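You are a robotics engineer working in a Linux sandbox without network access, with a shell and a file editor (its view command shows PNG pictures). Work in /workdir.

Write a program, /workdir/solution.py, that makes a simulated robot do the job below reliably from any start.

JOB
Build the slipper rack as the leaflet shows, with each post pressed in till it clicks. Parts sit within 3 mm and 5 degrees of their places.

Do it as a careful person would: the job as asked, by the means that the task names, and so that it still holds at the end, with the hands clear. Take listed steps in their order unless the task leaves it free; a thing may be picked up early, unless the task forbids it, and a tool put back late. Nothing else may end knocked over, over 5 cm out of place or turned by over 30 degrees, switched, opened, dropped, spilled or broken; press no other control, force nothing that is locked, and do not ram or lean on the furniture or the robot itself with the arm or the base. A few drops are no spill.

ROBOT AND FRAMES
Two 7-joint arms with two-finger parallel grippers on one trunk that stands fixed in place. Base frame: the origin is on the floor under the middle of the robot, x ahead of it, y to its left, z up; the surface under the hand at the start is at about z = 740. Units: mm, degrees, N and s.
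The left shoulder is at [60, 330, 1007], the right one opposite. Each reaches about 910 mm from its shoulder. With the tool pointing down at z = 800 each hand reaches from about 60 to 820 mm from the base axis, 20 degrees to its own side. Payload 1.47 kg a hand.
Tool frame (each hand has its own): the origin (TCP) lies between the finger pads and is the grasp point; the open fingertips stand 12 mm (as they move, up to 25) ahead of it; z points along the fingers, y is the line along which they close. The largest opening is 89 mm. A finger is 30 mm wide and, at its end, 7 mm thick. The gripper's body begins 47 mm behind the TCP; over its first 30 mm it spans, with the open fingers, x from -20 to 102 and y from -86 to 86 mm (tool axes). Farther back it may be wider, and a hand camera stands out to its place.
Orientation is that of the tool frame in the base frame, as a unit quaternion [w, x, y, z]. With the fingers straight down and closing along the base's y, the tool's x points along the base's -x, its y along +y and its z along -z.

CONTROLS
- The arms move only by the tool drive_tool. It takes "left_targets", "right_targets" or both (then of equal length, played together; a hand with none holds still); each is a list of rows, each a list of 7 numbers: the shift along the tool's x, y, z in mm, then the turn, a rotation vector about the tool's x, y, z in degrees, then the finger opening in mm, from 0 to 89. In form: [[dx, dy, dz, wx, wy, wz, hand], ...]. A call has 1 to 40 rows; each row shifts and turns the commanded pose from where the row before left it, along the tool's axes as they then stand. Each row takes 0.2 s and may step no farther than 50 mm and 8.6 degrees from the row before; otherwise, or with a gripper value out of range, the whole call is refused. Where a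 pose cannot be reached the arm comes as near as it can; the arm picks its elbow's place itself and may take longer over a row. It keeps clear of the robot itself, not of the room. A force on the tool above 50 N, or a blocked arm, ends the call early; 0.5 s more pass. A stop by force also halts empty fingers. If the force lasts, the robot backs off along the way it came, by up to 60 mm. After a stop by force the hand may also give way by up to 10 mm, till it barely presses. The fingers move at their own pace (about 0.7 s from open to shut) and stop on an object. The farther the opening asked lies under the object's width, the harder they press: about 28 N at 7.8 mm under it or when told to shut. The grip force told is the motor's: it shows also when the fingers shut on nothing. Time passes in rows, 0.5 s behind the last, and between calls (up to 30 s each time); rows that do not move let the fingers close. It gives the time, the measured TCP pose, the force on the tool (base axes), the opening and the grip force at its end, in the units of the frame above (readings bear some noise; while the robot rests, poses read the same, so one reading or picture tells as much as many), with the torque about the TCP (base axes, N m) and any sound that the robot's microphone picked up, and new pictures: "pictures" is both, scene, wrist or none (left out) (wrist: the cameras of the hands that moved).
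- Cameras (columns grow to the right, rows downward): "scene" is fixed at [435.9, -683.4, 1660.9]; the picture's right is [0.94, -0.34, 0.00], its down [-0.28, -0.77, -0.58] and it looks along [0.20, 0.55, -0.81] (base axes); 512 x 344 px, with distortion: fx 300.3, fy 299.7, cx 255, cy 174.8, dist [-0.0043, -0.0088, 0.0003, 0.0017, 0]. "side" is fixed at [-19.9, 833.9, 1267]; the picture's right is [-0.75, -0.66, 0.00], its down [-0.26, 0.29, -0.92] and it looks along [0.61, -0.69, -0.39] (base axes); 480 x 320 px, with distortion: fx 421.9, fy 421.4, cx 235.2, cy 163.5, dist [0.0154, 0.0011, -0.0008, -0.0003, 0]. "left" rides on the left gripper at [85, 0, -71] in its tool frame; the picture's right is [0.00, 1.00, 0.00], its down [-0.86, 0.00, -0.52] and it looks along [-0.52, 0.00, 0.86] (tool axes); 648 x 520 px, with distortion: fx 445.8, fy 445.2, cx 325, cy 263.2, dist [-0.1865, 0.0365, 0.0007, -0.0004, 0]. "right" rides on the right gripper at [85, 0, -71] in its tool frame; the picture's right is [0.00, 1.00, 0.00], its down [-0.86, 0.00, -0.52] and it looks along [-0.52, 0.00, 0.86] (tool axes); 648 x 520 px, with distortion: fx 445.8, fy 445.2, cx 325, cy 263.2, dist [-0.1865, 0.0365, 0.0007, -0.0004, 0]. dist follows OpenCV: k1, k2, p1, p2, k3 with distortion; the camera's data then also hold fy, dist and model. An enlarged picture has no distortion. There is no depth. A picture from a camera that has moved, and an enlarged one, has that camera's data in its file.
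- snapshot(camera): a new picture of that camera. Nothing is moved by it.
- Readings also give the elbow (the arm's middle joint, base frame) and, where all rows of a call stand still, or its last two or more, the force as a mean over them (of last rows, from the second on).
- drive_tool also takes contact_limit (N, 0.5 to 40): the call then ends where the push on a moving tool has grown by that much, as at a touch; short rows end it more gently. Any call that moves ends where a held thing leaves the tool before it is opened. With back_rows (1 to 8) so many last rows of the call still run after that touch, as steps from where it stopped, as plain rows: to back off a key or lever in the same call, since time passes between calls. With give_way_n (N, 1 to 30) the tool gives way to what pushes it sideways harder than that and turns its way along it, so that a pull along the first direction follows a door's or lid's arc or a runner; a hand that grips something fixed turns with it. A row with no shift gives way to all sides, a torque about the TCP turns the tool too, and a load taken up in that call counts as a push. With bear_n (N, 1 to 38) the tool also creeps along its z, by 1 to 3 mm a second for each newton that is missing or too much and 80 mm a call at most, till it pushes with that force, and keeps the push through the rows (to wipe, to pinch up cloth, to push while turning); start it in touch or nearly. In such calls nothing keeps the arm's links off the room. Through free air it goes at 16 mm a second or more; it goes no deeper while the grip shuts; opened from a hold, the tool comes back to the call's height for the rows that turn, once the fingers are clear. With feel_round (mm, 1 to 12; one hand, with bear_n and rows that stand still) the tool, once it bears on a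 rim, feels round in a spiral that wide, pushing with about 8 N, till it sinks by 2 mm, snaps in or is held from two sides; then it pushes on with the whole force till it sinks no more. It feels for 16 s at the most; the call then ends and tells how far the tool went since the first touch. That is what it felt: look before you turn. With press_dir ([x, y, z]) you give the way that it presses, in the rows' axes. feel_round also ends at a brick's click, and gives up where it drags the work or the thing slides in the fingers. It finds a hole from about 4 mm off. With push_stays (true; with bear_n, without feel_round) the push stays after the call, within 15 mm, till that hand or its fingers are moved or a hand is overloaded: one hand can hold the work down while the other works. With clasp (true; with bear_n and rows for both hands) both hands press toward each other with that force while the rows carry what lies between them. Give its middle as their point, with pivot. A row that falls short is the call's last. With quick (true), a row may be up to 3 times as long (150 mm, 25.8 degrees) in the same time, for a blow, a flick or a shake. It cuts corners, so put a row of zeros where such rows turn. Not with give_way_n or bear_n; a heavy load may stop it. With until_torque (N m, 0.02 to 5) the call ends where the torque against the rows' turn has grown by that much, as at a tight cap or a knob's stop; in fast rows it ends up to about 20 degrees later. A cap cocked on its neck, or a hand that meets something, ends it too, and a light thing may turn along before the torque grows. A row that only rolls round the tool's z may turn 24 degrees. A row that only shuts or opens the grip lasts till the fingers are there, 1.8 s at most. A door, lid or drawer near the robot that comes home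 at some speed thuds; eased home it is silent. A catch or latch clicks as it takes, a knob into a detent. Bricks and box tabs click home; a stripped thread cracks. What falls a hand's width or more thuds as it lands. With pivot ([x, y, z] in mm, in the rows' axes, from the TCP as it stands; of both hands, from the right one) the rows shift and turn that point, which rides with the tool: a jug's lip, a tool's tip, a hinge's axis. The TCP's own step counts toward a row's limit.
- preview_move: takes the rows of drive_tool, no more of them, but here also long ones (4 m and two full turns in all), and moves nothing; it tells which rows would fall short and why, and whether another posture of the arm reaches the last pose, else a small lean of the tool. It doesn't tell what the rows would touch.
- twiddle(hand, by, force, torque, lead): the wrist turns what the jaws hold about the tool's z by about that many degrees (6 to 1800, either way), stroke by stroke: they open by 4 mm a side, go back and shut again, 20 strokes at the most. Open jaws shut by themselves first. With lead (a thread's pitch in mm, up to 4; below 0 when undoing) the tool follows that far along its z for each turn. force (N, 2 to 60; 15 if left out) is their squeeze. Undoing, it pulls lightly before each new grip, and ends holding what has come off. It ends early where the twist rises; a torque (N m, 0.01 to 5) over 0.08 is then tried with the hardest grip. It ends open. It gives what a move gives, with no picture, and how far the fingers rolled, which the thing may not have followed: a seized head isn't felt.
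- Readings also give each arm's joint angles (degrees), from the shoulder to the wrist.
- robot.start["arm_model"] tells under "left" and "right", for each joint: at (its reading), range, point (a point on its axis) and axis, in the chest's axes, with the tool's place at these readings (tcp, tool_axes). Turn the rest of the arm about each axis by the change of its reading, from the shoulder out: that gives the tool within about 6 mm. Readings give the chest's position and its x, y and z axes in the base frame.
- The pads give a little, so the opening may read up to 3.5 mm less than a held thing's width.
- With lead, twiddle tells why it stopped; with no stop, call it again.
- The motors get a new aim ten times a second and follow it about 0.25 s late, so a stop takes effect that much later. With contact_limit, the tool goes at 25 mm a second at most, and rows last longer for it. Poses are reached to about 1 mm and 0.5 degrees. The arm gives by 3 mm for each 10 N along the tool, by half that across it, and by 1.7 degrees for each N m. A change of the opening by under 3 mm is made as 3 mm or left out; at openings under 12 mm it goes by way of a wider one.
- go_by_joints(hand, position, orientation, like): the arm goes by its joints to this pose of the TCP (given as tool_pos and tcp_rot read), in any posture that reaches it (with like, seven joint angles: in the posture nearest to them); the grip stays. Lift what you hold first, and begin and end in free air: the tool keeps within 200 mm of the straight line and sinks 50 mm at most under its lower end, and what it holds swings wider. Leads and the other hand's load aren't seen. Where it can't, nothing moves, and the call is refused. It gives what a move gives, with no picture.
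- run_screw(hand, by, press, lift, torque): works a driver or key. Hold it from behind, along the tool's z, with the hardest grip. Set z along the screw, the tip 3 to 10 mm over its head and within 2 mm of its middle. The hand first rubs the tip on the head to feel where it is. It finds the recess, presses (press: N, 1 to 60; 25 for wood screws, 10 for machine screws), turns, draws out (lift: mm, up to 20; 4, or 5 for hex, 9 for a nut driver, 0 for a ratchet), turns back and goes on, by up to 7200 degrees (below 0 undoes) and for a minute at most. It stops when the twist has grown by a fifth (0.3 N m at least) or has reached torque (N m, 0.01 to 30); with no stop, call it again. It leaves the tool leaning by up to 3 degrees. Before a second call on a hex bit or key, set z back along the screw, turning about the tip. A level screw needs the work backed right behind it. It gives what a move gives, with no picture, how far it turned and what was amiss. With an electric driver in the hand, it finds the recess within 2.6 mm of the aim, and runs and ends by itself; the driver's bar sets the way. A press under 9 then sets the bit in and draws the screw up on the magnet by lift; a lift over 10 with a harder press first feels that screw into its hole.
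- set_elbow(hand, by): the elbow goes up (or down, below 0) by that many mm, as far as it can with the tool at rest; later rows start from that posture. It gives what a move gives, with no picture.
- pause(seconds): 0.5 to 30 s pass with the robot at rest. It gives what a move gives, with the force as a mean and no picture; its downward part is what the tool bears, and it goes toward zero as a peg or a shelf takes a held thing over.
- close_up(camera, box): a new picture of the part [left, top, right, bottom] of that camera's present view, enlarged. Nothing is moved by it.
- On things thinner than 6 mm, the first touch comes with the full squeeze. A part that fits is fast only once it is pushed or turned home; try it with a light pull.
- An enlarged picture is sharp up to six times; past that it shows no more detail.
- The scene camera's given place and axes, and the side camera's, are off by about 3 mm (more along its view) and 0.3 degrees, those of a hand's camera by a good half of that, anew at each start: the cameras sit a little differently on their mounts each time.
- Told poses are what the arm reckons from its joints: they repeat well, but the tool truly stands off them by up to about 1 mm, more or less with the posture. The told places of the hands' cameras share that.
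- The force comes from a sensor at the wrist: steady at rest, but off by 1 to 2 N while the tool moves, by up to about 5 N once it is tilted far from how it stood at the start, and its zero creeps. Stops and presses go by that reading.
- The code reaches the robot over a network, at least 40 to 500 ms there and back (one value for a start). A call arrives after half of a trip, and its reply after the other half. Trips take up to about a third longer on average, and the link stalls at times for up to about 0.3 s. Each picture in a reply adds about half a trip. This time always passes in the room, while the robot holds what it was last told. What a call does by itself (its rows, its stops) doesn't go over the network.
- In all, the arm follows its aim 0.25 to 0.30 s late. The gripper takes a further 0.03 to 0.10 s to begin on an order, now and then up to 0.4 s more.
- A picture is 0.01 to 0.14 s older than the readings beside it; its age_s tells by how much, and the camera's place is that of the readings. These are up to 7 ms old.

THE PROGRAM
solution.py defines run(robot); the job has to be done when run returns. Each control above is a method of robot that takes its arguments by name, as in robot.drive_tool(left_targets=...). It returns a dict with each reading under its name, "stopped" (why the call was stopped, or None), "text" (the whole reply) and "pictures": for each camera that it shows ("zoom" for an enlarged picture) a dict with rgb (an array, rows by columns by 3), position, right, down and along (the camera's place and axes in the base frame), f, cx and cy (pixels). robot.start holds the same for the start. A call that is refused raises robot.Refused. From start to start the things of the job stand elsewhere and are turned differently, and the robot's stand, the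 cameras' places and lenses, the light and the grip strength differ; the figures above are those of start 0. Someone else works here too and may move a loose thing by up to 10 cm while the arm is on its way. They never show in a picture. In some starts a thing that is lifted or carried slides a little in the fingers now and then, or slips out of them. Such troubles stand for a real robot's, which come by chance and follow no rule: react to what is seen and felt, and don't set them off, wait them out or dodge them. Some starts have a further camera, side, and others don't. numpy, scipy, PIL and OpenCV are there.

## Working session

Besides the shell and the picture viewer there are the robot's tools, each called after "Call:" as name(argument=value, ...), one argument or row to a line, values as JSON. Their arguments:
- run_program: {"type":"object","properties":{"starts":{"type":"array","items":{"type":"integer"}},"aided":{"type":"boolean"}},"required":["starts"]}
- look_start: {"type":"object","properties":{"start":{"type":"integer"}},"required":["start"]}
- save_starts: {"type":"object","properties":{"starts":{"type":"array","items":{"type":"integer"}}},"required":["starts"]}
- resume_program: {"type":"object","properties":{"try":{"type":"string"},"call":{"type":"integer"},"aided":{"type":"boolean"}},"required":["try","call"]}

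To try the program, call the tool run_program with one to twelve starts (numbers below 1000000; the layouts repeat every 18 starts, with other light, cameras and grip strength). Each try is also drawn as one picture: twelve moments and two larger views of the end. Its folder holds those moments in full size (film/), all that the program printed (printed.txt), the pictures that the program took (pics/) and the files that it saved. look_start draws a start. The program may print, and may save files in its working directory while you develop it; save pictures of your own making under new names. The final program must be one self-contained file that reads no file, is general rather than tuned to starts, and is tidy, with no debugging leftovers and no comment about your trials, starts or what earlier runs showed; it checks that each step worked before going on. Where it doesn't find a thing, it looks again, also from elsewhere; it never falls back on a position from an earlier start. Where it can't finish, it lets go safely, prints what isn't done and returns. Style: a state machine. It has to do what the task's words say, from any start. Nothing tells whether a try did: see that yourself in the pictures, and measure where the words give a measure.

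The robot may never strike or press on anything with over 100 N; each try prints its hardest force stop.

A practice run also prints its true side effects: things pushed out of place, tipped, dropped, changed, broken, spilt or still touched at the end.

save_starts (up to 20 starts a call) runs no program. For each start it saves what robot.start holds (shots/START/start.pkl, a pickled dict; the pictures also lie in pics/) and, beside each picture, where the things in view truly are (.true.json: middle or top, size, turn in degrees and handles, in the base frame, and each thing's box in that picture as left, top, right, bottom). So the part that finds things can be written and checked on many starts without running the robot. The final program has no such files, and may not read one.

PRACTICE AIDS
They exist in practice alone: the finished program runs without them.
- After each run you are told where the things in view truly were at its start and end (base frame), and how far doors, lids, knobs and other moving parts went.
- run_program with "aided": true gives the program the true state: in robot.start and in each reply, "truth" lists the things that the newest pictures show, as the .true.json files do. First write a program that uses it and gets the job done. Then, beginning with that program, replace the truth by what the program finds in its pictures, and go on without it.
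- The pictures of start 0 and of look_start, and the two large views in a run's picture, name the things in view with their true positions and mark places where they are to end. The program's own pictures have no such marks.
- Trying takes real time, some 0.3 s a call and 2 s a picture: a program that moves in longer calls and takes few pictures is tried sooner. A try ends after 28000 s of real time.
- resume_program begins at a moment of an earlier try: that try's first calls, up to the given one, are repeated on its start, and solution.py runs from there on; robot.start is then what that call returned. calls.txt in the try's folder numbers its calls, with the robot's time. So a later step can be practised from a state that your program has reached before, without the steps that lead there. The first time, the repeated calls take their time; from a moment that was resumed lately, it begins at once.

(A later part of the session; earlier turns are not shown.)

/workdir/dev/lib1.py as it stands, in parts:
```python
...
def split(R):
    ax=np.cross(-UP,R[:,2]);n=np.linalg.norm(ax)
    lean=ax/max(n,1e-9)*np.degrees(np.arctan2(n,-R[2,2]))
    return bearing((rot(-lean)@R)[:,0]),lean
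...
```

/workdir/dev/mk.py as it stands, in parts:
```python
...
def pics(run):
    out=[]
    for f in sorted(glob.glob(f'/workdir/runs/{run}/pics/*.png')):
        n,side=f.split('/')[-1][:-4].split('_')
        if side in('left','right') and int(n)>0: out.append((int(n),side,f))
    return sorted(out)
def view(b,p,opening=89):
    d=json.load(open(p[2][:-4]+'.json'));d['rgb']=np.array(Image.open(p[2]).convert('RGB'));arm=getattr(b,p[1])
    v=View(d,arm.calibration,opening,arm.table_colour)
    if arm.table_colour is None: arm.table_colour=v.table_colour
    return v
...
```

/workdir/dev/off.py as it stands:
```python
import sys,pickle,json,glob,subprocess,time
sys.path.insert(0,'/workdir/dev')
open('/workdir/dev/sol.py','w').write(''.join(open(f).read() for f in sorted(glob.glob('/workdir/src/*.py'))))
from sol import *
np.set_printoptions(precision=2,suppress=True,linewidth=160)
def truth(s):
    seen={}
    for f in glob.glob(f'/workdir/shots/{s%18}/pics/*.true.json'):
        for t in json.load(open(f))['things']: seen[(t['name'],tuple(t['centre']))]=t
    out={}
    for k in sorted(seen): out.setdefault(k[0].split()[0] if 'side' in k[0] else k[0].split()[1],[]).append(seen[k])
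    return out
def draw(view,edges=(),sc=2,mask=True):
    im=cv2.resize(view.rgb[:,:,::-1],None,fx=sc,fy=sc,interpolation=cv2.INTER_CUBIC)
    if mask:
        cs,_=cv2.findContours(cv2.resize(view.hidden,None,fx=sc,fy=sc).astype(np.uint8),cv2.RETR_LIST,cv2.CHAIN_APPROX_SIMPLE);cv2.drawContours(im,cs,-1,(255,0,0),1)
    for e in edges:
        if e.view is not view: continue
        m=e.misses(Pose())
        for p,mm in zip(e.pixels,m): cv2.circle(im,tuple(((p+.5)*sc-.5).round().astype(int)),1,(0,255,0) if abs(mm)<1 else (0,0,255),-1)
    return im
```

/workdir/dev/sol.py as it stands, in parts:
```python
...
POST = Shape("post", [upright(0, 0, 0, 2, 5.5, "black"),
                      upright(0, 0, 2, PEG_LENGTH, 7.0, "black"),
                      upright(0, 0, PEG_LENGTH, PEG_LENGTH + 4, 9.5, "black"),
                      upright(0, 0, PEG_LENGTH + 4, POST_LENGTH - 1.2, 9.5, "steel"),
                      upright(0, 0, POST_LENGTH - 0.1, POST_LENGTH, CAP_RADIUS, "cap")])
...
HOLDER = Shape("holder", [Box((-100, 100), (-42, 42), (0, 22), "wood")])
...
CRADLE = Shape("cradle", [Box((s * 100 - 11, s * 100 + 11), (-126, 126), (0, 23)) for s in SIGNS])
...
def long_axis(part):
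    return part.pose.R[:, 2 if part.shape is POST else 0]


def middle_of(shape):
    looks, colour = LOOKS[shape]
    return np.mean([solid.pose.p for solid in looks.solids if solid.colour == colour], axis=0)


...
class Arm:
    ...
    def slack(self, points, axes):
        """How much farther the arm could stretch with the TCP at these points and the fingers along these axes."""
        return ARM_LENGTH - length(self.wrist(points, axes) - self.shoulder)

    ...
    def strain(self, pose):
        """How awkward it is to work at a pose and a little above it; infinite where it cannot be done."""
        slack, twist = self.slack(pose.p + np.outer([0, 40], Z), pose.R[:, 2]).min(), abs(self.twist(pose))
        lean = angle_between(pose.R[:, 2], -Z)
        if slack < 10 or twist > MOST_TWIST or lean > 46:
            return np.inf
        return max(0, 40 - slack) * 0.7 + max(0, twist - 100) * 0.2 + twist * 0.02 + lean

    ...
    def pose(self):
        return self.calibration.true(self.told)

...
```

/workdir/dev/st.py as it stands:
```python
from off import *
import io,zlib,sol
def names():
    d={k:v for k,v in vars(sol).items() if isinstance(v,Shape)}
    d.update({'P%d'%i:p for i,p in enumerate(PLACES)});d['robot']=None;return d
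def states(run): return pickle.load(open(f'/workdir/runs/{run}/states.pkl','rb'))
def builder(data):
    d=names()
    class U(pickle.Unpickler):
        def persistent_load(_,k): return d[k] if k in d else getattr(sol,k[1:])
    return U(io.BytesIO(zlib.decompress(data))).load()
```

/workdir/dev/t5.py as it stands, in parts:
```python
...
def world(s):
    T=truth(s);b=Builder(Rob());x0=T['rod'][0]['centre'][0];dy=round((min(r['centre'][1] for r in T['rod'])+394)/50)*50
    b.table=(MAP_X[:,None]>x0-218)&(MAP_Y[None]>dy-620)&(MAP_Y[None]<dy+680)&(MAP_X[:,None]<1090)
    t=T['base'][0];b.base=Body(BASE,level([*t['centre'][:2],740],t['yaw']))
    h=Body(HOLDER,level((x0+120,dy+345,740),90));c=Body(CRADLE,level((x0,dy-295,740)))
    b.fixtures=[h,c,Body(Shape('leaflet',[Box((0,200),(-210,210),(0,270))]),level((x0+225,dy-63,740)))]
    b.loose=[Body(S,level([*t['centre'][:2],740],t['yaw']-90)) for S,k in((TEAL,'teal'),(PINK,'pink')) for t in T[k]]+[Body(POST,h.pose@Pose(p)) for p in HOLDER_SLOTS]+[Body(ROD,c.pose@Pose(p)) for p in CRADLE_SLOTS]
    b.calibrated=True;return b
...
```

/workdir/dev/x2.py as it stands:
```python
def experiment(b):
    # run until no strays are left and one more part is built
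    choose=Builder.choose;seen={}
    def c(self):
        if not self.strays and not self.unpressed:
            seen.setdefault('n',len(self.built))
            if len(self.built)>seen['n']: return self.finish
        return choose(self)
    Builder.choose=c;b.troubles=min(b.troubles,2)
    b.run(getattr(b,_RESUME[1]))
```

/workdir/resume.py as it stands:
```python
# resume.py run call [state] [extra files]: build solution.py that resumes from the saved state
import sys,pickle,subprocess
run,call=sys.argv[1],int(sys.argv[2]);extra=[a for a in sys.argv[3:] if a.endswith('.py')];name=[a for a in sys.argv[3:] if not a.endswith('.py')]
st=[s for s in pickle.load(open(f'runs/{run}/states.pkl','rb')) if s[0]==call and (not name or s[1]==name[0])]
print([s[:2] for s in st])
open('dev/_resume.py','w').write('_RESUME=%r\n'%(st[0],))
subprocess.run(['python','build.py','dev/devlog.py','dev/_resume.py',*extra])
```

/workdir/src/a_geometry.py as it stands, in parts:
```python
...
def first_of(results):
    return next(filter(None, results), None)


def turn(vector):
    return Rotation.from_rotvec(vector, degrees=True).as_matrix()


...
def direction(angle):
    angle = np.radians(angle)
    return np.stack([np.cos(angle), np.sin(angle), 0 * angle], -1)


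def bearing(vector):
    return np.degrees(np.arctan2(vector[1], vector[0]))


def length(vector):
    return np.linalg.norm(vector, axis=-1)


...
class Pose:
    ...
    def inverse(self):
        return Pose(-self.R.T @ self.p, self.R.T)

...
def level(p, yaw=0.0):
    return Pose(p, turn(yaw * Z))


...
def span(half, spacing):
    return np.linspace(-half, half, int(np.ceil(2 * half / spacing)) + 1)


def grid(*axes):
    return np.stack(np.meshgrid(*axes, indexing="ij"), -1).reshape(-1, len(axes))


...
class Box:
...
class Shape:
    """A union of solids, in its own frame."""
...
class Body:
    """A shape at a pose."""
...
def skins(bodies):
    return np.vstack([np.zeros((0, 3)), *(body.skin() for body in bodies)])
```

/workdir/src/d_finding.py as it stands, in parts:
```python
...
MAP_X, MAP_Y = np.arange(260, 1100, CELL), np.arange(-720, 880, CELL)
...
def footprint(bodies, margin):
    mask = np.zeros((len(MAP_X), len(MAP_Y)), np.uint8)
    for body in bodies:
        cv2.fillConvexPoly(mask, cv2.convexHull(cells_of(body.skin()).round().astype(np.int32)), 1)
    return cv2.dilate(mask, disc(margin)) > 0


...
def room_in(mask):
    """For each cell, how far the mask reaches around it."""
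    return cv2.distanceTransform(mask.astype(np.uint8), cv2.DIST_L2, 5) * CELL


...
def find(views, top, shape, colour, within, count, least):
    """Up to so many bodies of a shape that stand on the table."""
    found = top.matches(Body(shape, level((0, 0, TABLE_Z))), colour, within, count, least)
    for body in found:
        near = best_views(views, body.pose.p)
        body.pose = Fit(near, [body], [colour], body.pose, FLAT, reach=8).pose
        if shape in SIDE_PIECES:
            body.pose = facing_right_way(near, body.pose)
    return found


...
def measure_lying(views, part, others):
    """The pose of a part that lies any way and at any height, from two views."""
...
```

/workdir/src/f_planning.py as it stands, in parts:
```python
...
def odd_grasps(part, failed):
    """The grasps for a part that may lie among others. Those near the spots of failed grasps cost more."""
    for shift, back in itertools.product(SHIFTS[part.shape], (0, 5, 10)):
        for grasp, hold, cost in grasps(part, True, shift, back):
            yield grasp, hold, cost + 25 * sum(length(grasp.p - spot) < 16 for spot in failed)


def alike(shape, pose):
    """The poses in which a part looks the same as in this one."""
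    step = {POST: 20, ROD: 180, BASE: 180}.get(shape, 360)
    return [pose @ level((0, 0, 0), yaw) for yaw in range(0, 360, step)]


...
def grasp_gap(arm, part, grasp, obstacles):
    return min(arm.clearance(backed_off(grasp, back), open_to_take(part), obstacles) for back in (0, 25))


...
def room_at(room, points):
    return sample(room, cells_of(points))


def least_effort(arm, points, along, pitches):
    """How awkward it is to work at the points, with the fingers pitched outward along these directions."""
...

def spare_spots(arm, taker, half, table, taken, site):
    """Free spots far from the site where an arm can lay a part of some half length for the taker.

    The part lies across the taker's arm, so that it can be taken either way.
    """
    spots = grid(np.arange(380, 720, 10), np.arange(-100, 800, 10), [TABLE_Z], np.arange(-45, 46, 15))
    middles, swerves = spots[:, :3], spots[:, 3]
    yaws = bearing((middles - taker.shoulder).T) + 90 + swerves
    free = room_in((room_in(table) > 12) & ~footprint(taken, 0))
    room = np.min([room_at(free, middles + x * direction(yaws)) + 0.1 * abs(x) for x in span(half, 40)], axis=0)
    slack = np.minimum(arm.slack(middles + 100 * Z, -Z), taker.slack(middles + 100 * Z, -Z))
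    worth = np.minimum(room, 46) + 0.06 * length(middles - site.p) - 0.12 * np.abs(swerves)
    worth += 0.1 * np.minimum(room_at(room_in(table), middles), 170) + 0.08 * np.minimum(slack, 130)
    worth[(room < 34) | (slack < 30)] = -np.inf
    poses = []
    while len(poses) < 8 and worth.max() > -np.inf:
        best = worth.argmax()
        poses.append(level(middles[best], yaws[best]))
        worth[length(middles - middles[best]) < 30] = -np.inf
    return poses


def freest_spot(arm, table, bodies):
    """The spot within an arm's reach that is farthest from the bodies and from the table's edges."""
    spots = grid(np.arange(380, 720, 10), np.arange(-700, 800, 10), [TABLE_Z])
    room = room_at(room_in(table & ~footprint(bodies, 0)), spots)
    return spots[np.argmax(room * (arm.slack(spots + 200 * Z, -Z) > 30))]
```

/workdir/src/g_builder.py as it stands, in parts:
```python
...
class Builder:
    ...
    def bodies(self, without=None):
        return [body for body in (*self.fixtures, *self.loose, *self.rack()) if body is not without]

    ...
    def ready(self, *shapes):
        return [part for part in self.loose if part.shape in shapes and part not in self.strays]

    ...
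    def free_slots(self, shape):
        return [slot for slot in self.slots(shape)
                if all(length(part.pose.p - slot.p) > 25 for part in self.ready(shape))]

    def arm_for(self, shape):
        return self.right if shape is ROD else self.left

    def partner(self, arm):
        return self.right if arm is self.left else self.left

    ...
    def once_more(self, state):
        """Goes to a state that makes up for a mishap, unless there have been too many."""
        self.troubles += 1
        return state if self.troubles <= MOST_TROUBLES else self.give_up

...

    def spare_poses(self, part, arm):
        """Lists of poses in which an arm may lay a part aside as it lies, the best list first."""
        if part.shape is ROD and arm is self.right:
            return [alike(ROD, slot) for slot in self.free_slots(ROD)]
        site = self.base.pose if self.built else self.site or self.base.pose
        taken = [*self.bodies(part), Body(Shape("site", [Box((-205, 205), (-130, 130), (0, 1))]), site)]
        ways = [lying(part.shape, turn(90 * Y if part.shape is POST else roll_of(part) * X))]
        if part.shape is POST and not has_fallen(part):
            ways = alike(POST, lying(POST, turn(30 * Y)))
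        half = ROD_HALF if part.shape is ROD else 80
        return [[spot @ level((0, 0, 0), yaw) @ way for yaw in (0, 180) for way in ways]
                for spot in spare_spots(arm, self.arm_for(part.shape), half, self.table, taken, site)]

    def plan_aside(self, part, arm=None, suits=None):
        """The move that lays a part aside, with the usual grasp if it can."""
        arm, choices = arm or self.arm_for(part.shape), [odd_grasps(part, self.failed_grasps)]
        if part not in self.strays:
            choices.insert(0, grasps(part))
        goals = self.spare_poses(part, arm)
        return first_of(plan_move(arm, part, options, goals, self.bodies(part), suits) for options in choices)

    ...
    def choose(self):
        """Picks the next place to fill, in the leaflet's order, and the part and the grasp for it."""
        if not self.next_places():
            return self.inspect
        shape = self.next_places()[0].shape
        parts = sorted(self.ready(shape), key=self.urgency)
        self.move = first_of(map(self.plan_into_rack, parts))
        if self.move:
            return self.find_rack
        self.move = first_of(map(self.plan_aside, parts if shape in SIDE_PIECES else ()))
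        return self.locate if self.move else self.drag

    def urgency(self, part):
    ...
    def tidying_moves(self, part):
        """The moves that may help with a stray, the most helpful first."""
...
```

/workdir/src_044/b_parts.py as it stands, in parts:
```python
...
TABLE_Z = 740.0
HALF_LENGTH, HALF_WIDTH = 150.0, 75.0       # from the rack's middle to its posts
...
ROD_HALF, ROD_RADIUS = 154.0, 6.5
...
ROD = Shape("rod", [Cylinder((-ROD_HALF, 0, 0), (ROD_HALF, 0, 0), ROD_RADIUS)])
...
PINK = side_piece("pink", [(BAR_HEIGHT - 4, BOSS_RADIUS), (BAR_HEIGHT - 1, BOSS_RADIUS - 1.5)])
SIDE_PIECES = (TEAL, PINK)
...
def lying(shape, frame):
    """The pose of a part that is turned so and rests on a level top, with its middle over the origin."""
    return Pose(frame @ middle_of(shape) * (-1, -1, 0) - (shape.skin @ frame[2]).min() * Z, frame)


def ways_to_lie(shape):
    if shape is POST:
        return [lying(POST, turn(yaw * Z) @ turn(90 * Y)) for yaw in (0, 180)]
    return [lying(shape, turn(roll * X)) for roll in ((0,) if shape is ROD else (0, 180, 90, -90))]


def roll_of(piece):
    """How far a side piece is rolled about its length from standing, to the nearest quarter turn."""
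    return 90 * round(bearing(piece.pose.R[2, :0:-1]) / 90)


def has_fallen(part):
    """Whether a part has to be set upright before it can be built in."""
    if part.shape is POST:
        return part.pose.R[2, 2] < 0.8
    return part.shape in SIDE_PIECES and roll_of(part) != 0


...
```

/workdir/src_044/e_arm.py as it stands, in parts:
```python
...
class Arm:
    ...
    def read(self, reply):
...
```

```bash
cd /workdir && (timeout 560 python dev/t5.py 0 1 2 3 4 5 6 7 8 > /tmp/t5a.txt 2>&1 &) ; sleep 1; timeout 560 python dev/t5.py 9 10 11 12 13 14 15 16 17 > /tmp/t5b.txt 2>&1; sleep 5; cat /tmp/t5a.txt /tmp/t5b.txt | cut -c1-330
```

```text
0 (array([516.,  66.]), 90) 4s  *te1/1 *te1/1 *pi1/0 *ba25/11 po5/2 po0/0 po0/0 po22/10 te1/0 te1/0 ro0/1 ro0/0 ro0/0 po10/10 po17/10 po12/10 po10/10 pi9/0 pi0/0 ro0/10 ro0/0 ro0/0
1 (array([460.,  58.]), 90) 3s  *te1/1 *ba1/1 po0/0 po0/0 po0/0 po0/0 te1/0 te1/0 ro0/0 ro0/0 ro0/0 po0/0 po0/0 po0/0 po0/1 pi8/0 pi13/19 ro0/0 ro0/0 ro0/0
2 (array([460., 130.]), 90) 3s  *ba1/1 po0/0 po10/0 po0/0 po0/0 te1/0 te1/0 ro0/0 ro0/0 ro0/0 po0/0 po0/0 po0/0 po2/0 pi4/0 pi1/0 ro0/0 ro0/0 ro0/11
3 (array([516., 154.]), 90) 4s  *te0/1 *ba0/1 po2/0 po10/0 po0/0 po0/0 te1/0 te1/0 ro10/10 ro0/1 ro0/0 po10/10 po11/10 po15/10 po21/10 pi2/0 pi5/0 ro23/23 ro15/16 ro0/10
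4 (array([460.,  66.]), 90) 2s  *ba0/1 po0/0 po0/0 po0/0 po0/0 te1/0 te1/0 ro0/0 ro0/0 ro0/0 po0/0 po0/0 po0/0 po0/0 pi1/0 pi13/9 ro0/0 ro0/0 ro0/0
5 (array([516.,  58.]), 90) 3s  *pi0/1 *ba1/1 po0/0 po0/0 po0/0 po12/10 te1/0 te3/0 ro0/0 ro0/0 ro0/1 po0/0 po10/10 po10/10 po10/10 pi1/0 pi13/0 ro0/0 ro0/0 ro0/7
6 (array([516.,  18.]), 66) 3s  *pi0/1 *ba1/1 po0/0 po0/0 po0/0 po0/0 te1/0 te1/0 ro0/0 ro0/0 ro0/0 po0/0 po0/0 po0/0 po10/10 pi6/0 pi1/0 ro0/0 ro0/0 ro0/0
7 (array([516.,  82.]), 90) 3s  *ba1/1 po2/0 po0/0 po20/10 po0/0 te1/0 te1/0 ro0/0 ro0/0 ro0/1 po0/0 po10/10 po10/10 po10/10 pi1/0 *pi33/1 pi1/0 ro0/0 ro0/0 ro0/16
8 (array([548.,  42.]), 48) 3s  *ba1/1 po0/0 po0/0 po0/9 po0/0 te1/0 te1/0 ro0/0 ro0/0 ro0/0 po0/0 po0/0 po10/10 po0/0 pi1/0 *pi35/1 pi1/0 ro0/1 ro0/0 ro0/0
9 (array([516.,  66.]), 90) 4s  *te0/1 *pi1/1 *pi1/0 *ba13/11 po0/0 po5/0 po10/10 po0/2 te0/0 te1/0 ro0/0 ro0/0 ro0/1 po0/0 po22/10 po17/10 po10/10 pi1/0 pi0/0 ro0/0 ro0/0 ro0/10
10 (array([516.,  98.]), 90) 3s  *ba0/1 po2/0 po0/0 po0/0 po20/10 te1/0 te7/0 ro0/0 ro0/0 ro0/0 po10/10 po0/0 po10/10 po10/10 pi1/0 *pi48/31 pi1/0 ro15/13 ro0/3 ro0/0
11 (array([460.,  34.]), 90) 3s  *ba1/1 po0/0 po0/0 po0/0 po0/0 te1/0 te1/0 ro0/0 ro0/0 ro0/1 po0/0 po0/0 po0/0 po0/12 pi1/0 pi1/0 ro0/0 ro0/0 ro0/1
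12 (array([460., 154.]), 90) 3s  *te1/1 *ba1/1 po0/0 po0/0 po10/0 po2/0 te6/0 te1/0 ro0/0 ro0/0 ro0/0 po0/0 po0/0 po0/0 po0/0 pi0/10 *pi36/1 pi1/0 ro15/10 ro0/5 ro0/0
13 (array([476.,  42.]), 84) 3s  *te1/1 *ba1/1 po0/0 po0/0 po0/0 po0/0 te1/0 te10/10 ro0/0 ro0/0 ro0/0 po0/0 po0/0 po0/0 po0/11 pi1/0 pi1/0 ro0/0 ro0/0 ro0/0
14 (array([516., 122.]), 90) 4s  *ba1/1 po2/0 po10/0 po0/0 po0/0 te1/0 te1/0 ro0/6 ro0/0 ro0/0 po10/10 po11/10 po15/10 po21/10 pi2/0 pi4/0 ro15/22 ro0/14 ro0/0
15 (array([516.,  50.]), 90) 3s  *ba1/1 po0/0 po0/0 po0/0 po0/8 te1/0 te1/0 ro0/0 ro0/1 ro0/1 po12/10 po10/10 po10/10 po10/10 pi1/0 pi30/30 ro0/0 ro0/1 ro0/4
16 (array([516.,  10.]), 90) 4s  *ba0/1 po10/10 po0/0 po0/0 po0/0 te1/0 te1/0 ro0/1 ro0/1 ro0/1 po20/20 po12/10 po10/10 po10/10 pi11/10 pi1/0 ro0/1 ro0/1 ro0/1
17 (array([476.,  34.]), 96) 3s  *ba1/0 po0/0 po0/0 po0/0 po0/0 te3/0 te1/1 ro0/1 ro0/1 ro0/1 po0/0 po0/0 po0/0 po10/10 pi1/0 pi1/1 ro0/1 ro0/1 ro0/1
```

```bash
cd /workdir && sed -i "s#glob.glob('/workdir/src/\*.py')#glob.glob('/workdir/'+__import__('os').environ.get('SRC','src')+'/*.py')#" dev/off.py && SRC=src_044 timeout 560 python dev/t5.py > /tmp/t5old.txt 2>&1; cat /tmp/t5a.txt /tmp/t5b.txt | sed 's/ [0-9]*s  / /' > /tmp/n.txt; sed 's/ [0-9]*s  / /' /tmp/t5old.txt | diff - /tmp/n.txt && echo same
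cd dev && python mk.py 044_start151 242 3 | tail -1 && python mk.py 044_start150 477 12 | tail -1 && python mk.py 044_start159 546 12 | tail -1
cat > t25.py <<'EOF'
from mk import *
for run,ex in (('044_start150',(492,494)),('044_start159',(561,563)),('044_start151',())):
    b=builder(states(run)[0][2]);P={p[0]:p for p in pics(run)};part=b.strays[0]
    if ex: part.pose=measure_lying([view(b,P[n]) for n in ex],part,[x for x in b.bodies(part) if x.shape not in (HOLDER,CRADLE)])
    print(run,part.pose@middle_of(POST),long_axis(part))
    t0=time.time()
    for m in b.tidying_moves(part):
        print('  %.1fs'%(time.time()-t0),m and (m.arm.side,m.part.shape.name,'pull',m.pull,'grasp',(m.part.pose@m.grasp).p,m.arm.strain(m.part.pose@m.grasp),'goal',m.goal.p))
EOF
python t25.py
```

```text
same
[('post', array([450., 266., 740.]))]
[('post', array([478. , 134.1, 749.5]))]
[('post', array([ 719.8, -148.8,  749.5]))]
044_start150 [479.17 194.95 766.31] [-0.   -0.94  0.34]
  5.1s None
  10.3s ('left', 'post', 'pull', array([ 0.07, 30.  ,  8.  ]), 'grasp', array([479.15, 185.67, 789.65]), np.float64(31.579879282522946), 'goal', array([584.28, 565.38, 749.5 ]))
  14.0s None
  14.1s ('right', 'rod', 'pull', array([0., 0., 0.]), 'grasp', array([467.54,  10.85, 872.5 ]), np.float64(1.0113078205415866), 'goal', array([ 576.9 , -324.22,  762.  ]))
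044_start159 [ 780.55 -123.1   749.1 ] [-0.91 -0.42  0.04]
  0.1s None
  0.2s None
  1.1s None
  1.2s None
044_start151 [450.  266.  805.9] [0. 0. 1.]
  0.1s ('left', 'post', 'pull', array([0., 0., 0.]), 'grasp', array([450., 266., 839.]), np.float64(0.18638642782719048), 'goal', array([150.,  75.,   9.]))
  20.9s ('left', 'post', 'pull', array([0., 0., 0.]), 'grasp', array([450., 266., 839.]), np.float64(0.18638642782719048), 'goal', array([583.15, 632.23, 742.75]))
  25.8s None
  25.8s None
```

```bash
cd /workdir/dev && cat > t26.py <<'EOF'
from mk import *
run='044_start159'
b=builder(states(run)[0][2]);P={p[0]:p for p in pics(run)};part=b.strays[0]
part.pose=measure_lying([view(b,P[n]) for n in (561,563)],part,[x for x in b.bodies(part) if x.shape not in (HOLDER,CRADLE)])
goals=b.spare_poses(part,b.right);print(len(goals),[g[0]@middle_of(POST) for g in goals])
before=skins(b.bodies())
o=[(b.right.strain(g)+c,grasp_gap(b.right,part,g,before),g) for g,h,c in odd_grasps(part,[]) if b.right.strain(g)<np.inf]
print(len(o),sorted((round(a),round(c,1)) for a,c,_ in o)[:10])
im=(footprint(b.bodies(),0)*120+b.table*100).astype(np.uint8)
pts=grid(MAP_X,MAP_Y,[840]);both=(np.minimum(b.left.slack(pts,-Z),b.right.slack(pts,-Z))>30).reshape(im.shape)
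im=np.dstack([im,im,np.where(both,255,im)]).astype(np.uint8)[::-1,::-1]
cv2.imwrite('/workdir/v/a.png',im)
EOF
python t26.py
```

```text
0 []
45 [(14, np.float64(6.5)), (18, np.float64(-21.6)), (20, np.float64(6.5)), (20, np.float64(6.5)), (23, np.float64(6.5)), (23, np.float64(6.5)), (24, np.float64(-21.6)), (25, np.float64(6.5)), (26, np.float64(-22.7)), (26, np.float64(-20.3))]
```

View /workdir/v/a.png

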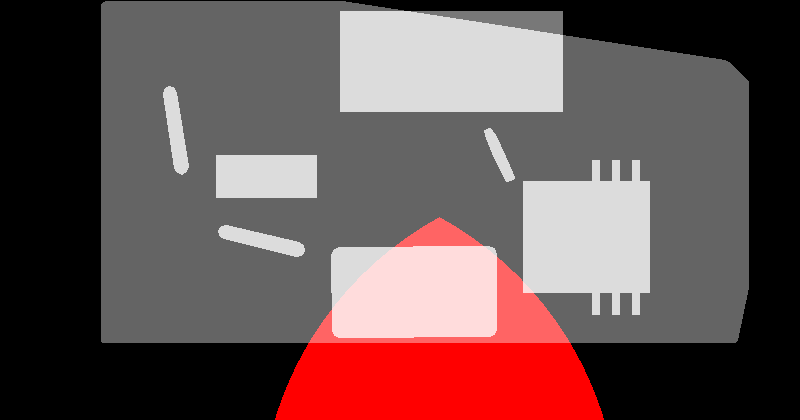

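```bash
cd /workdir && cat > dev/ed.py <<'EOF'
def sub(path, old, new, n=1):
    s=open(path).read()
    assert s.count(old)==n,(path,old,s.count(old))
    open(path,'w').write(s.replace(old,new))
def swap(path, start, end, new):
    s=open(path).read();a=s.index(start);b=s.index(end,a)
    open(path,'w').write(s[:a]+new+s[b:])
A,B,C,D,E,F,G=['/workdir/src/'+n for n in 'a_geometry.py b_parts.py c_vision.py d_finding.py e_arm.py f_planning.py g_builder.py'.split()]
EOF
cd dev && python - <<'EOF'
from ed import *
swap(F,'def spare_spots(','def freest_spot(','''def best_spots(middles, yaws, worth, half, table, taken):
    """The worthiest of these spots at which a part of some half length has room, as poses."""
    free = room_in((room_in(table) > 12) & ~footprint(taken, 0))
    room = np.min([room_at(free, middles + x * direction(yaws)) + 0.1 * abs(x) for x in span(half, 40)], axis=0)
    worth = worth + np.minimum(room, 46) + 0.1 * np.minimum(room_at(room_in(table), middles), 170)
    worth[room < 34] = -np.inf
    poses = []
    while len(poses) < 8 and worth.max() > -np.inf:
        best = worth.argmax()
        poses.append(level(middles[best], yaws[best]))
        worth[length(middles - middles[best]) < 30] = -np.inf
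    return poses


def spare_spots(arm, table, bodies, site):
    """Free spots far from the site for a long part. It lies across the arm, so that it can be taken either way."""
    spots = grid(np.arange(380, 720, 10), np.arange(-100, 800, 10), [TABLE_Z], np.arange(-45, 46, 15))
    middles, swerves = spots[:, :3], spots[:, 3]
    slack = arm.slack(middles + 100 * Z, -Z)
    worth = 0.06 * length(middles - site.p) - 0.12 * np.abs(swerves) + 0.08 * np.minimum(slack, 130)
    worth[slack < 30] = -np.inf
    taken = [*bodies, Body(Shape("site", [Box((-205, 205), (-130, 130), (0, 1))]), site)]
    return best_spots(middles, bearing((middles - arm.shoulder).T) + 90 + swerves, worth, HALF_WIDTH + 5, table, taken)


def shared_spots(arms, half, table, bodies):
    """Free spots that both arms reach, with their fingers leaning along a part of some half length."""
    spots = grid(np.arange(380, 820, 10), np.arange(-350, 350, 10), [TABLE_Z], np.arange(0, 180, 15))
    middles, yaws = spots[:, :3], spots[:, 3]
    effort = np.max([least_effort(arm, middles + 30 * Z, direction(yaws), (0, 10, 20, 30)) for arm in arms], axis=0)
    return best_spots(middles, yaws, np.where(effort < 55, -0.7 * effort, -np.inf), half, table, bodies)


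''')
swap(G,'    def spare_poses(','    def plan_aside(','''    def spare_poses(self, part, arm):
        """Lists of poses in which an arm may lay a part aside as it lies, the best list first."""
        if arm is not self.arm_for(part.shape):
            half = ROD_HALF if part.shape is ROD else HALF_WIDTH
            spots = shared_spots((self.left, self.right), half, self.table, self.bodies())
        elif part.shape is ROD:
            return [alike(ROD, slot) for slot in self.free_slots(ROD)]
        else:
            site = self.base.pose if self.built else self.site or self.base.pose
            spots = spare_spots(arm, self.table, self.bodies(part), site)
        ways = [lying(part.shape, turn(90 * Y if part.shape is POST else roll_of(part) * X))]
        if part.shape is POST and not has_fallen(part):
            ways = alike(POST, lying(POST, turn(30 * Y)))
        return [[spot @ level((0, 0, 0), yaw) @ way for yaw in (0, 180) for way in ways] for spot in spots]

''')
sub(G,'''        self.move = first_of(map(self.plan_aside, parts if shape in SIDE_PIECES else ()))
        return self.locate if self.move else self.drag
''','''        if shape in SIDE_PIECES:
            self.move = first_of(self.plan_aside(part, arm) for arm in (self.left, self.right) for part in parts)
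        return self.once_more(self.locate) if self.move else self.drag
''')
EOF
python t25.py
cat > t27.py <<'EOF'
# relay: can the right arm bring a far part to the left arm, in each layout at the 8th post?
from t5 import *
rng=np.random.default_rng(0)
for s in map(int,sys.argv[1:] or range(18)):
    b=world(s);state=b.arrange
    while len(b.built)<12:
        state=state()
        if getattr(state,'__name__','') in('locate','find_rack'):
            m=b.move;m.part.pose=b.base.pose@m.goal if m.place else m.goal
            if m.place: b.loose.remove(m.part);b.built[m.place]=m.part
            state=b.choose if b.built else b.arrange
    line=''
    for shape in (POST,PINK,ROD):
        part=b.ready(shape)[0];old=part.pose;b.strays=[part]
        c=b.fixtures[1].pose.p
        part.pose=level((c[0]-60,c[1]-230,740),rng.uniform(0,360))@ways_to_lie(shape)[0] if shape is not ROD else level((560,c[1]+900,740),rng.uniform(-30,30))@ways_to_lie(ROD)[0]
        m=b.plan_aside(part,b.partner(b.arm_for(shape)))
        line+=' | %s %s'%(shape.name,m and ((m.goal@middle_of(shape))[:2].round(),round(m.arm.strain(m.goal@m.hold.inverse()))))
        if m:
            part.pose=m.goal;m2=b.plan_aside(part);line+=' then %s'%(m2 and round(m2.arm.strain(part.pose@m2.grasp)))
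            if shape is POST: line+=' ho %s'%bool(b.plan_aside(part,suits=can_hand_over))
        part.pose=old
    print(s,line,flush=True)
EOF
timeout 500 python t27.py
```

```text
044_start150 [479.17 194.95 766.31] [-0.   -0.94  0.34]
  5.1s None
  10.2s ('left', 'post', 'pull', array([ 0.07, 30.  ,  8.  ]), 'grasp', array([479.15, 185.67, 789.65]), np.float64(31.579879345131598), 'goal', array([584.28, 565.38, 749.5 ]))
  13.9s None
  13.9s ('right', 'rod', 'pull', array([0., 0., 0.]), 'grasp', array([467.54,  10.85, 872.5 ]), np.float64(1.0113078205415866), 'goal', array([ 576.9 , -324.22,  762.  ]))
044_start159 [ 780.55 -123.1   749.1 ] [-0.91 -0.42  0.04]
  0.1s None
  0.2s None
  1.3s ('right', 'post', 'pull', array([0., 0., 0.]), 'grasp', array([ 759.23, -132.87,  769.57]), np.float64(11.686710158214899), 'goal', array([ 660. , -105.9,  749.5]))
  1.3s None
044_start151 [450.  266.  805.9] [0. 0. 1.]
  0.1s ('left', 'post', 'pull', array([0., 0., 0.]), 'grasp', array([450., 266., 839.]), np.float64(0.18638642782719048), 'goal', array([150.,  75.,   9.]))
  19.9s ('left', 'post', 'pull', array([0., 0., 0.]), 'grasp', array([450., 266., 839.]), np.float64(0.18638642782719048), 'goal', array([583.15, 632.23, 742.75]))
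  27.9s ('right', 'post', 'pull', array([0., 0., 0.]), 'grasp', array([448.65, 265.22, 838.86]), np.float64(10.553200196010927), 'goal', array([660.  ,  32.95, 742.75]))
  27.9s None
0  | post (array([660.,   0.]), 10) then 3 ho True | pink (array([660.,   0.]), 15) then 3 | rod (array([660.,   0.]), 3) then 1
1  | post (array([600., -50.]), 1) then 1 ho True | pink (array([600., -50.]), 1) then 1 | rod (array([600.,  20.]), 1) then 1
2  | post (array([600.,  50.]), 1) then 1 ho True | pink (array([600.,  50.]), 1) then 1 | rod (array([600., 120.]), 1) then 1
3  | post (array([710., -10.]), 16) then 23 ho False | pink (array([660.,  80.]), 31) then 1 | rod (array([670., 110.]), 2) then 31
4  | post (array([600., -50.]), 1) then 1 ho True | pink (array([600., -50.]), 1) then 1 | rod (array([600.,  20.]), 1) then 1
5  | post (array([660.,   0.]), 3) then 3 ho True | pink (array([660.,   0.]), 3) then 3 | rod (array([650.,  20.]), 1) then 1
6  | post (array([660.,   0.]), 2) then 4 ho True | pink (array([660.,   0.]), 3) then 4 | rod (array([660.,   0.]), 4) then 2
7  | post (array([660.,   0.]), 3) then 3 ho True | pink (array([660.,   0.]), 3) then 3 | rod (array([650.,  60.]), 1) then 4
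8  | post (array([490., 180.]), 0) then 1 ho True | pink (array([490., 190.]), 0) then 1 | rod (array([450., 220.]), 2) then 0
9  | post (array([660.,   0.]), 3) then 3 ho True | pink (array([660.,   0.]), 3) then 3 | rod (array([660.,   0.]), 3) then 3
10  | post (array([650.,  60.]), 19) then 1 ho True | pink (array([660.,  30.]), 22) then 1 | rod (array([650.,  60.]), 1) then 19
11  | post (array([600., -50.]), 1) then 1 ho True | pink (array([600., -50.]), 1) then 1 | rod (array([600.,  20.]), 1) then 1
12  | post (array([600.,  50.]), 25) then 1 ho True | pink (array([600.,  50.]), 25) then 1 | rod (array([600., 120.]), 1) then 29
13  | post (array([610., -50.]), 1) then 1 ho True | pink (array([610., -50.]), 1) then 1 | rod (array([620.,  20.]), 2) then 1
14  | post None | pink None | rod (array([680., 120.]), 2) then None
15  | post (array([660.,   0.]), 3) then 3 ho True | pink (array([660.,   0.]), 3) then 3 | rod (array([650.,  20.]), 1) then 1
16  | post (array([660.,   0.]), 3) then 3 ho True | pink (array([660.,   0.]), 3) then 3 | rod (array([660.,   0.]), 3) then 3
17  | post (array([610.,  70.]), 1) then 1 ho True | pink (array([610.,  70.]), 1) then 1 | rod (array([620.,  20.]), 1) then 1
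```

```bash
cd /workdir && awk 'length>120{print FILENAME": "FNR}' src/*.py; cd dev && python mk.py 044_start151 242 3 | tail -1 && cd .. && python resume.py 044_start151 252 survey dev/x2.py && wc -l solution.py
```

```text
[('post', array([450., 266., 740.]))]
[(252, 'survey')]
2288 solution.py
```

Call:
resume_program(
  try="044_start151",
  call=252,
)

```text
start 151: the program ran to its end; ended at 884 s after 106 calls; force stops 0; side effects: none; picture: runs/045_start151/film.png
truly, at the start (base frame, mm): rack base middle [581.0, 98.0, 753.0], turned -109.0 degrees; teal side piece middle [478.0, 446.0, 761.0], turned 7.0 degrees; teal side piece middle [663.0, 474.0, 761.0], turned -175.0 degrees; shelf rod middle [625.0, -146.0, 762.0], turned 90.0 degrees; shelf rod middle [625.0, -184.0, 762.0], turned 90.0 degrees; shelf rod middle [625.0, -226.0, 762.0], turned 90.0 degrees; pink side piece middle [569.0, 397.0, 754.0], turned -2.0 degrees; pink side piece middle [866.0, 420.0, 754.0], turned 0.0 degrees; shelf rod middle [625.0, -266.0, 762.0], turned 90.0 degrees; shelf rod middle [625.0, -304.0, 762.0], turned 90.0 degrees; shelf rod middle [625.0, -344.0, 762.0], turned 90.0 degrees; rack post middle [720.0, 470.0, 799.0], turned -90.0 degrees; rack post middle [720.0, 420.0, 799.0], turned -90.0 degrees; rack post middle [720.0, 370.0, 799.0], turned -90.0 degrees; rack post middle [720.0, 320.0, 799.0], turned -90.0 degrees; rack post middle [770.0, 470.0, 799.0], turned -90.0 degrees
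truly, at the end (base frame, mm): rack base middle [515.0, 83.0, 753.0], turned -90.0 degrees; teal side piece middle [515.0, -66.0, 862.0], turned 90.0 degrees; teal side piece middle [663.0, 474.0, 761.0], turned -175.0 degrees; shelf rod middle [625.0, -146.0, 762.0], turned 90.0 degrees; shelf rod middle [625.0, -184.0, 762.0], turned 90.0 degrees; shelf rod middle [625.0, -226.0, 762.0], turned 90.0 degrees; pink side piece middle [569.0, 397.0, 754.0], turned -2.0 degrees; pink side piece middle [866.0, 420.0, 754.0], turned 0.0 degrees; shelf rod middle [625.0, -266.0, 762.0], turned 90.0 degrees; shelf rod middle [625.0, -304.0, 762.0], turned 90.0 degrees; shelf rod middle [625.0, -344.0, 762.0], turned 90.0 degrees; rack post middle [591.0, -66.0, 805.0], turned -170.0 degrees; rack post middle [441.0, -67.0, 805.0], turned 170.0 degrees; rack post middle [440.0, 233.0, 805.0], turned -158.0 degrees; rack post middle [720.0, 320.0, 799.0], turned -90.0 degrees; rack post middle [590.0, 234.0, 805.0], turned -150.0 degrees
Trouble: the teal slipped out of the fingers.
Not done: 4 x post not in place, 6 x rod not in place, 1 x teal not in place, 2 x pink not in place.
```

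```bash
cd /workdir && grep -v '#' runs/045_start151/log.txt | cut -c1-170 | head -24; cd dev && python mk.py 044_start150 477 12 | tail -1 && cd .. && python resume.py 044_start150 488 survey dev/x2.py
```

```text
> survey t 0 call 252
   fit v[1] base black [-1.  -0.5  0.   0.   0.   0.5  0. ] share 0.91 n 226 [514.5  83.  740. ] h90.5 l0.0
   fit v[1] base black+teal+pink+cap [ 0.   0.2  0.   0.   0.   0.  -0.1] share 0.92 n 347 [514.5  83.  740. ] h90.5 l0.0
   fit v[3] teal teal [-0.1 -0.4  0.   0.   0.   1.  -0.3] share 0.96 n 233 [478.5 445.9 740. ] h97.0 l0.0
   fit v[4] teal teal [ 2.2 -2.4  0.   0.   0.  -1.3  1.5] share 0.68 n 164 [666.2 474.5 740. ] h94.7 l0.0
   fit v[4] pink pink [ 0.7 -1.2  0.   0.   0.  -0.3 -0.1] share 0.92 n 183 [867.2 420.7 740. ] h89.7 l0.0
   fit v[2] pink pink [ 0.7  0.6  0.   0.   0.   0.7 -0.5] share 0.97 n 213 [569.5 398.7 740. ] h87.7 l0.0
   presence p1.00 p1.00 p1.00 p0.00 p1.00 p0.00 p0.00 p0.00 r1.00 r1.00 r1.00 r1.00 r0.99 r1.00 p0.11 p1.00 p0.50
> tidy t 680.7 call 268
   fit v[5, 6] post cap [ 0.5 -0.5 -0.2  0.   0.   0.  -0.2] share 0.98 n 90 [450.5 265.5 739.8] h0.0 l0.0
> grasp t 697.0 call 274
> align t 708.6 call 279
   fit v[7] post cap+bright [-0.5  0.2  0.3 -0.1  0.2  0.  -0.6] share 0.65 n 32 [444.6 266.4 880.4] h-9.5 l0.4
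   fit v[7] base black+teal+pink+cap [ 0.7 -2.4  0.   0.   0.  -0.2 -0.6] share 0.99 n 132 [440.7 233.1 749. ] h90.2 l0.0
> insert t 711.5 call 281
> press t 721.7 call 286
> choose t 734.2 call 293
> find_rack t 734.2 call 293
   fit v[8] base black+teal+pink+cap [-0.   0.1  0.   0.   0.   0.2 -0.2] share 0.87 n 396 [516.2  83.4 740. ] h90.4 l0.0
> locate t 738.8 call 295 teal [478.5 445.9 740. ] -> [-150.    0.  101.]
   fit v[9] teal teal [-0.3  0.2  0.   0.   0.  -0.1 -0. ] share 0.90 n 325 [478.6 446.2 740. ] h-83.1 l0.0
> grasp t 746.4 call 298
> align t 756.2 call 303
> recover t 758.7 call 304 the teal slipped out of the fingers
[('post', array([478. , 134.1, 749.5]))]
[(488, 'survey')]
```

Call:
resume_program(
  try="044_start150",
  call=488,
)

```text
start 150: the program ran to its end; ended at 1833 s after 279 calls; force stops 0; side effects: none; picture: runs/046_start150/film.png
truly, at the start (base frame, mm): rack base middle [580.0, -3.0, 753.0], turned -90.0 degrees; teal side piece middle [405.0, 317.0, 761.0], turned 179.0 degrees; teal side piece middle [458.0, 382.0, 761.0], turned 6.0 degrees; shelf rod middle [575.0, -246.0, 762.0], turned 90.0 degrees; shelf rod middle [575.0, -284.0, 762.0], turned 90.0 degrees; shelf rod middle [575.0, -326.0, 762.0], turned 90.0 degrees; pink side piece middle [576.0, 357.0, 754.0], turned 154.0 degrees; pink side piece middle [432.0, 70.0, 754.0], turned -172.0 degrees; shelf rod middle [575.0, -366.0, 762.0], turned 90.0 degrees; shelf rod middle [575.0, -404.0, 762.0], turned 90.0 degrees; shelf rod middle [575.0, -444.0, 762.0], turned 90.0 degrees; rack post middle [670.0, 370.0, 799.0], turned -90.0 degrees; rack post middle [670.0, 320.0, 799.0], turned -90.0 degrees; rack post middle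 [670.0, 270.0, 799.0], turned -90.0 degrees; rack post middle [670.0, 220.0, 799.0], turned -90.0 degrees; rack post middle [720.0, 370.0, 799.0], turned -90.0 degrees
truly, at the end (base frame, mm): rack base middle [467.0, 11.0, 753.0], turned -90.0 degrees; teal side piece middle [468.0, -140.0, 862.0], turned 90.0 degrees; teal side piece middle [526.0, 96.0, 772.0], turned -47.0 degrees; shelf rod middle [494.0, 4.0, 806.0], turned -178.0 degrees; shelf rod middle [471.0, 20.0, 770.0], turned 0.0 degrees; shelf rod middle [429.0, 16.0, 770.0], turned 179.0 degrees; pink side piece middle [576.0, 357.0, 754.0], turned 154.0 degrees; pink side piece middle [519.0, 490.0, 754.0], turned -161.0 degrees; shelf rod middle [575.0, -366.0, 762.0], turned 90.0 degrees; shelf rod middle [575.0, -404.0, 762.0], turned 90.0 degrees; shelf rod middle [575.0, -444.0, 762.0], turned 90.0 degrees; rack post middle [393.0, -140.0, 805.0], turned 171.0 degrees; rack post middle [541.0, 161.0, 805.0], turned -69.0 degrees; rack post middle [543.0, -139.0, 922.0], turned -129.0 degrees; rack post middle [543.0, -139.0, 805.0], turned -90.0 degrees; rack post middle [721.0, 220.0, 799.0], turned 19.0 degrees
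Trouble: the rack is not where it was.
Trouble: the base is not to be seen.
Trouble: the rack is not where it was.
Trouble: the base is not to be seen.
Trouble: the base is not to be seen.
Trouble: the rack is not where it was.
Trouble: the base is not to be seen.
Trouble: the base is not to be seen.
Trouble: the rack is not where it was.
Trouble: the base is not to be seen.
Trouble: the base is not to be seen.
Trouble: the rack is not where it was.
Trouble: the base is not to be seen.
Trouble: the base is not to be seen.
Trouble: the rack is not where it was.
Not done: 1 x post not in place, 3 x rod not in place, 2 x pink not in place.
```

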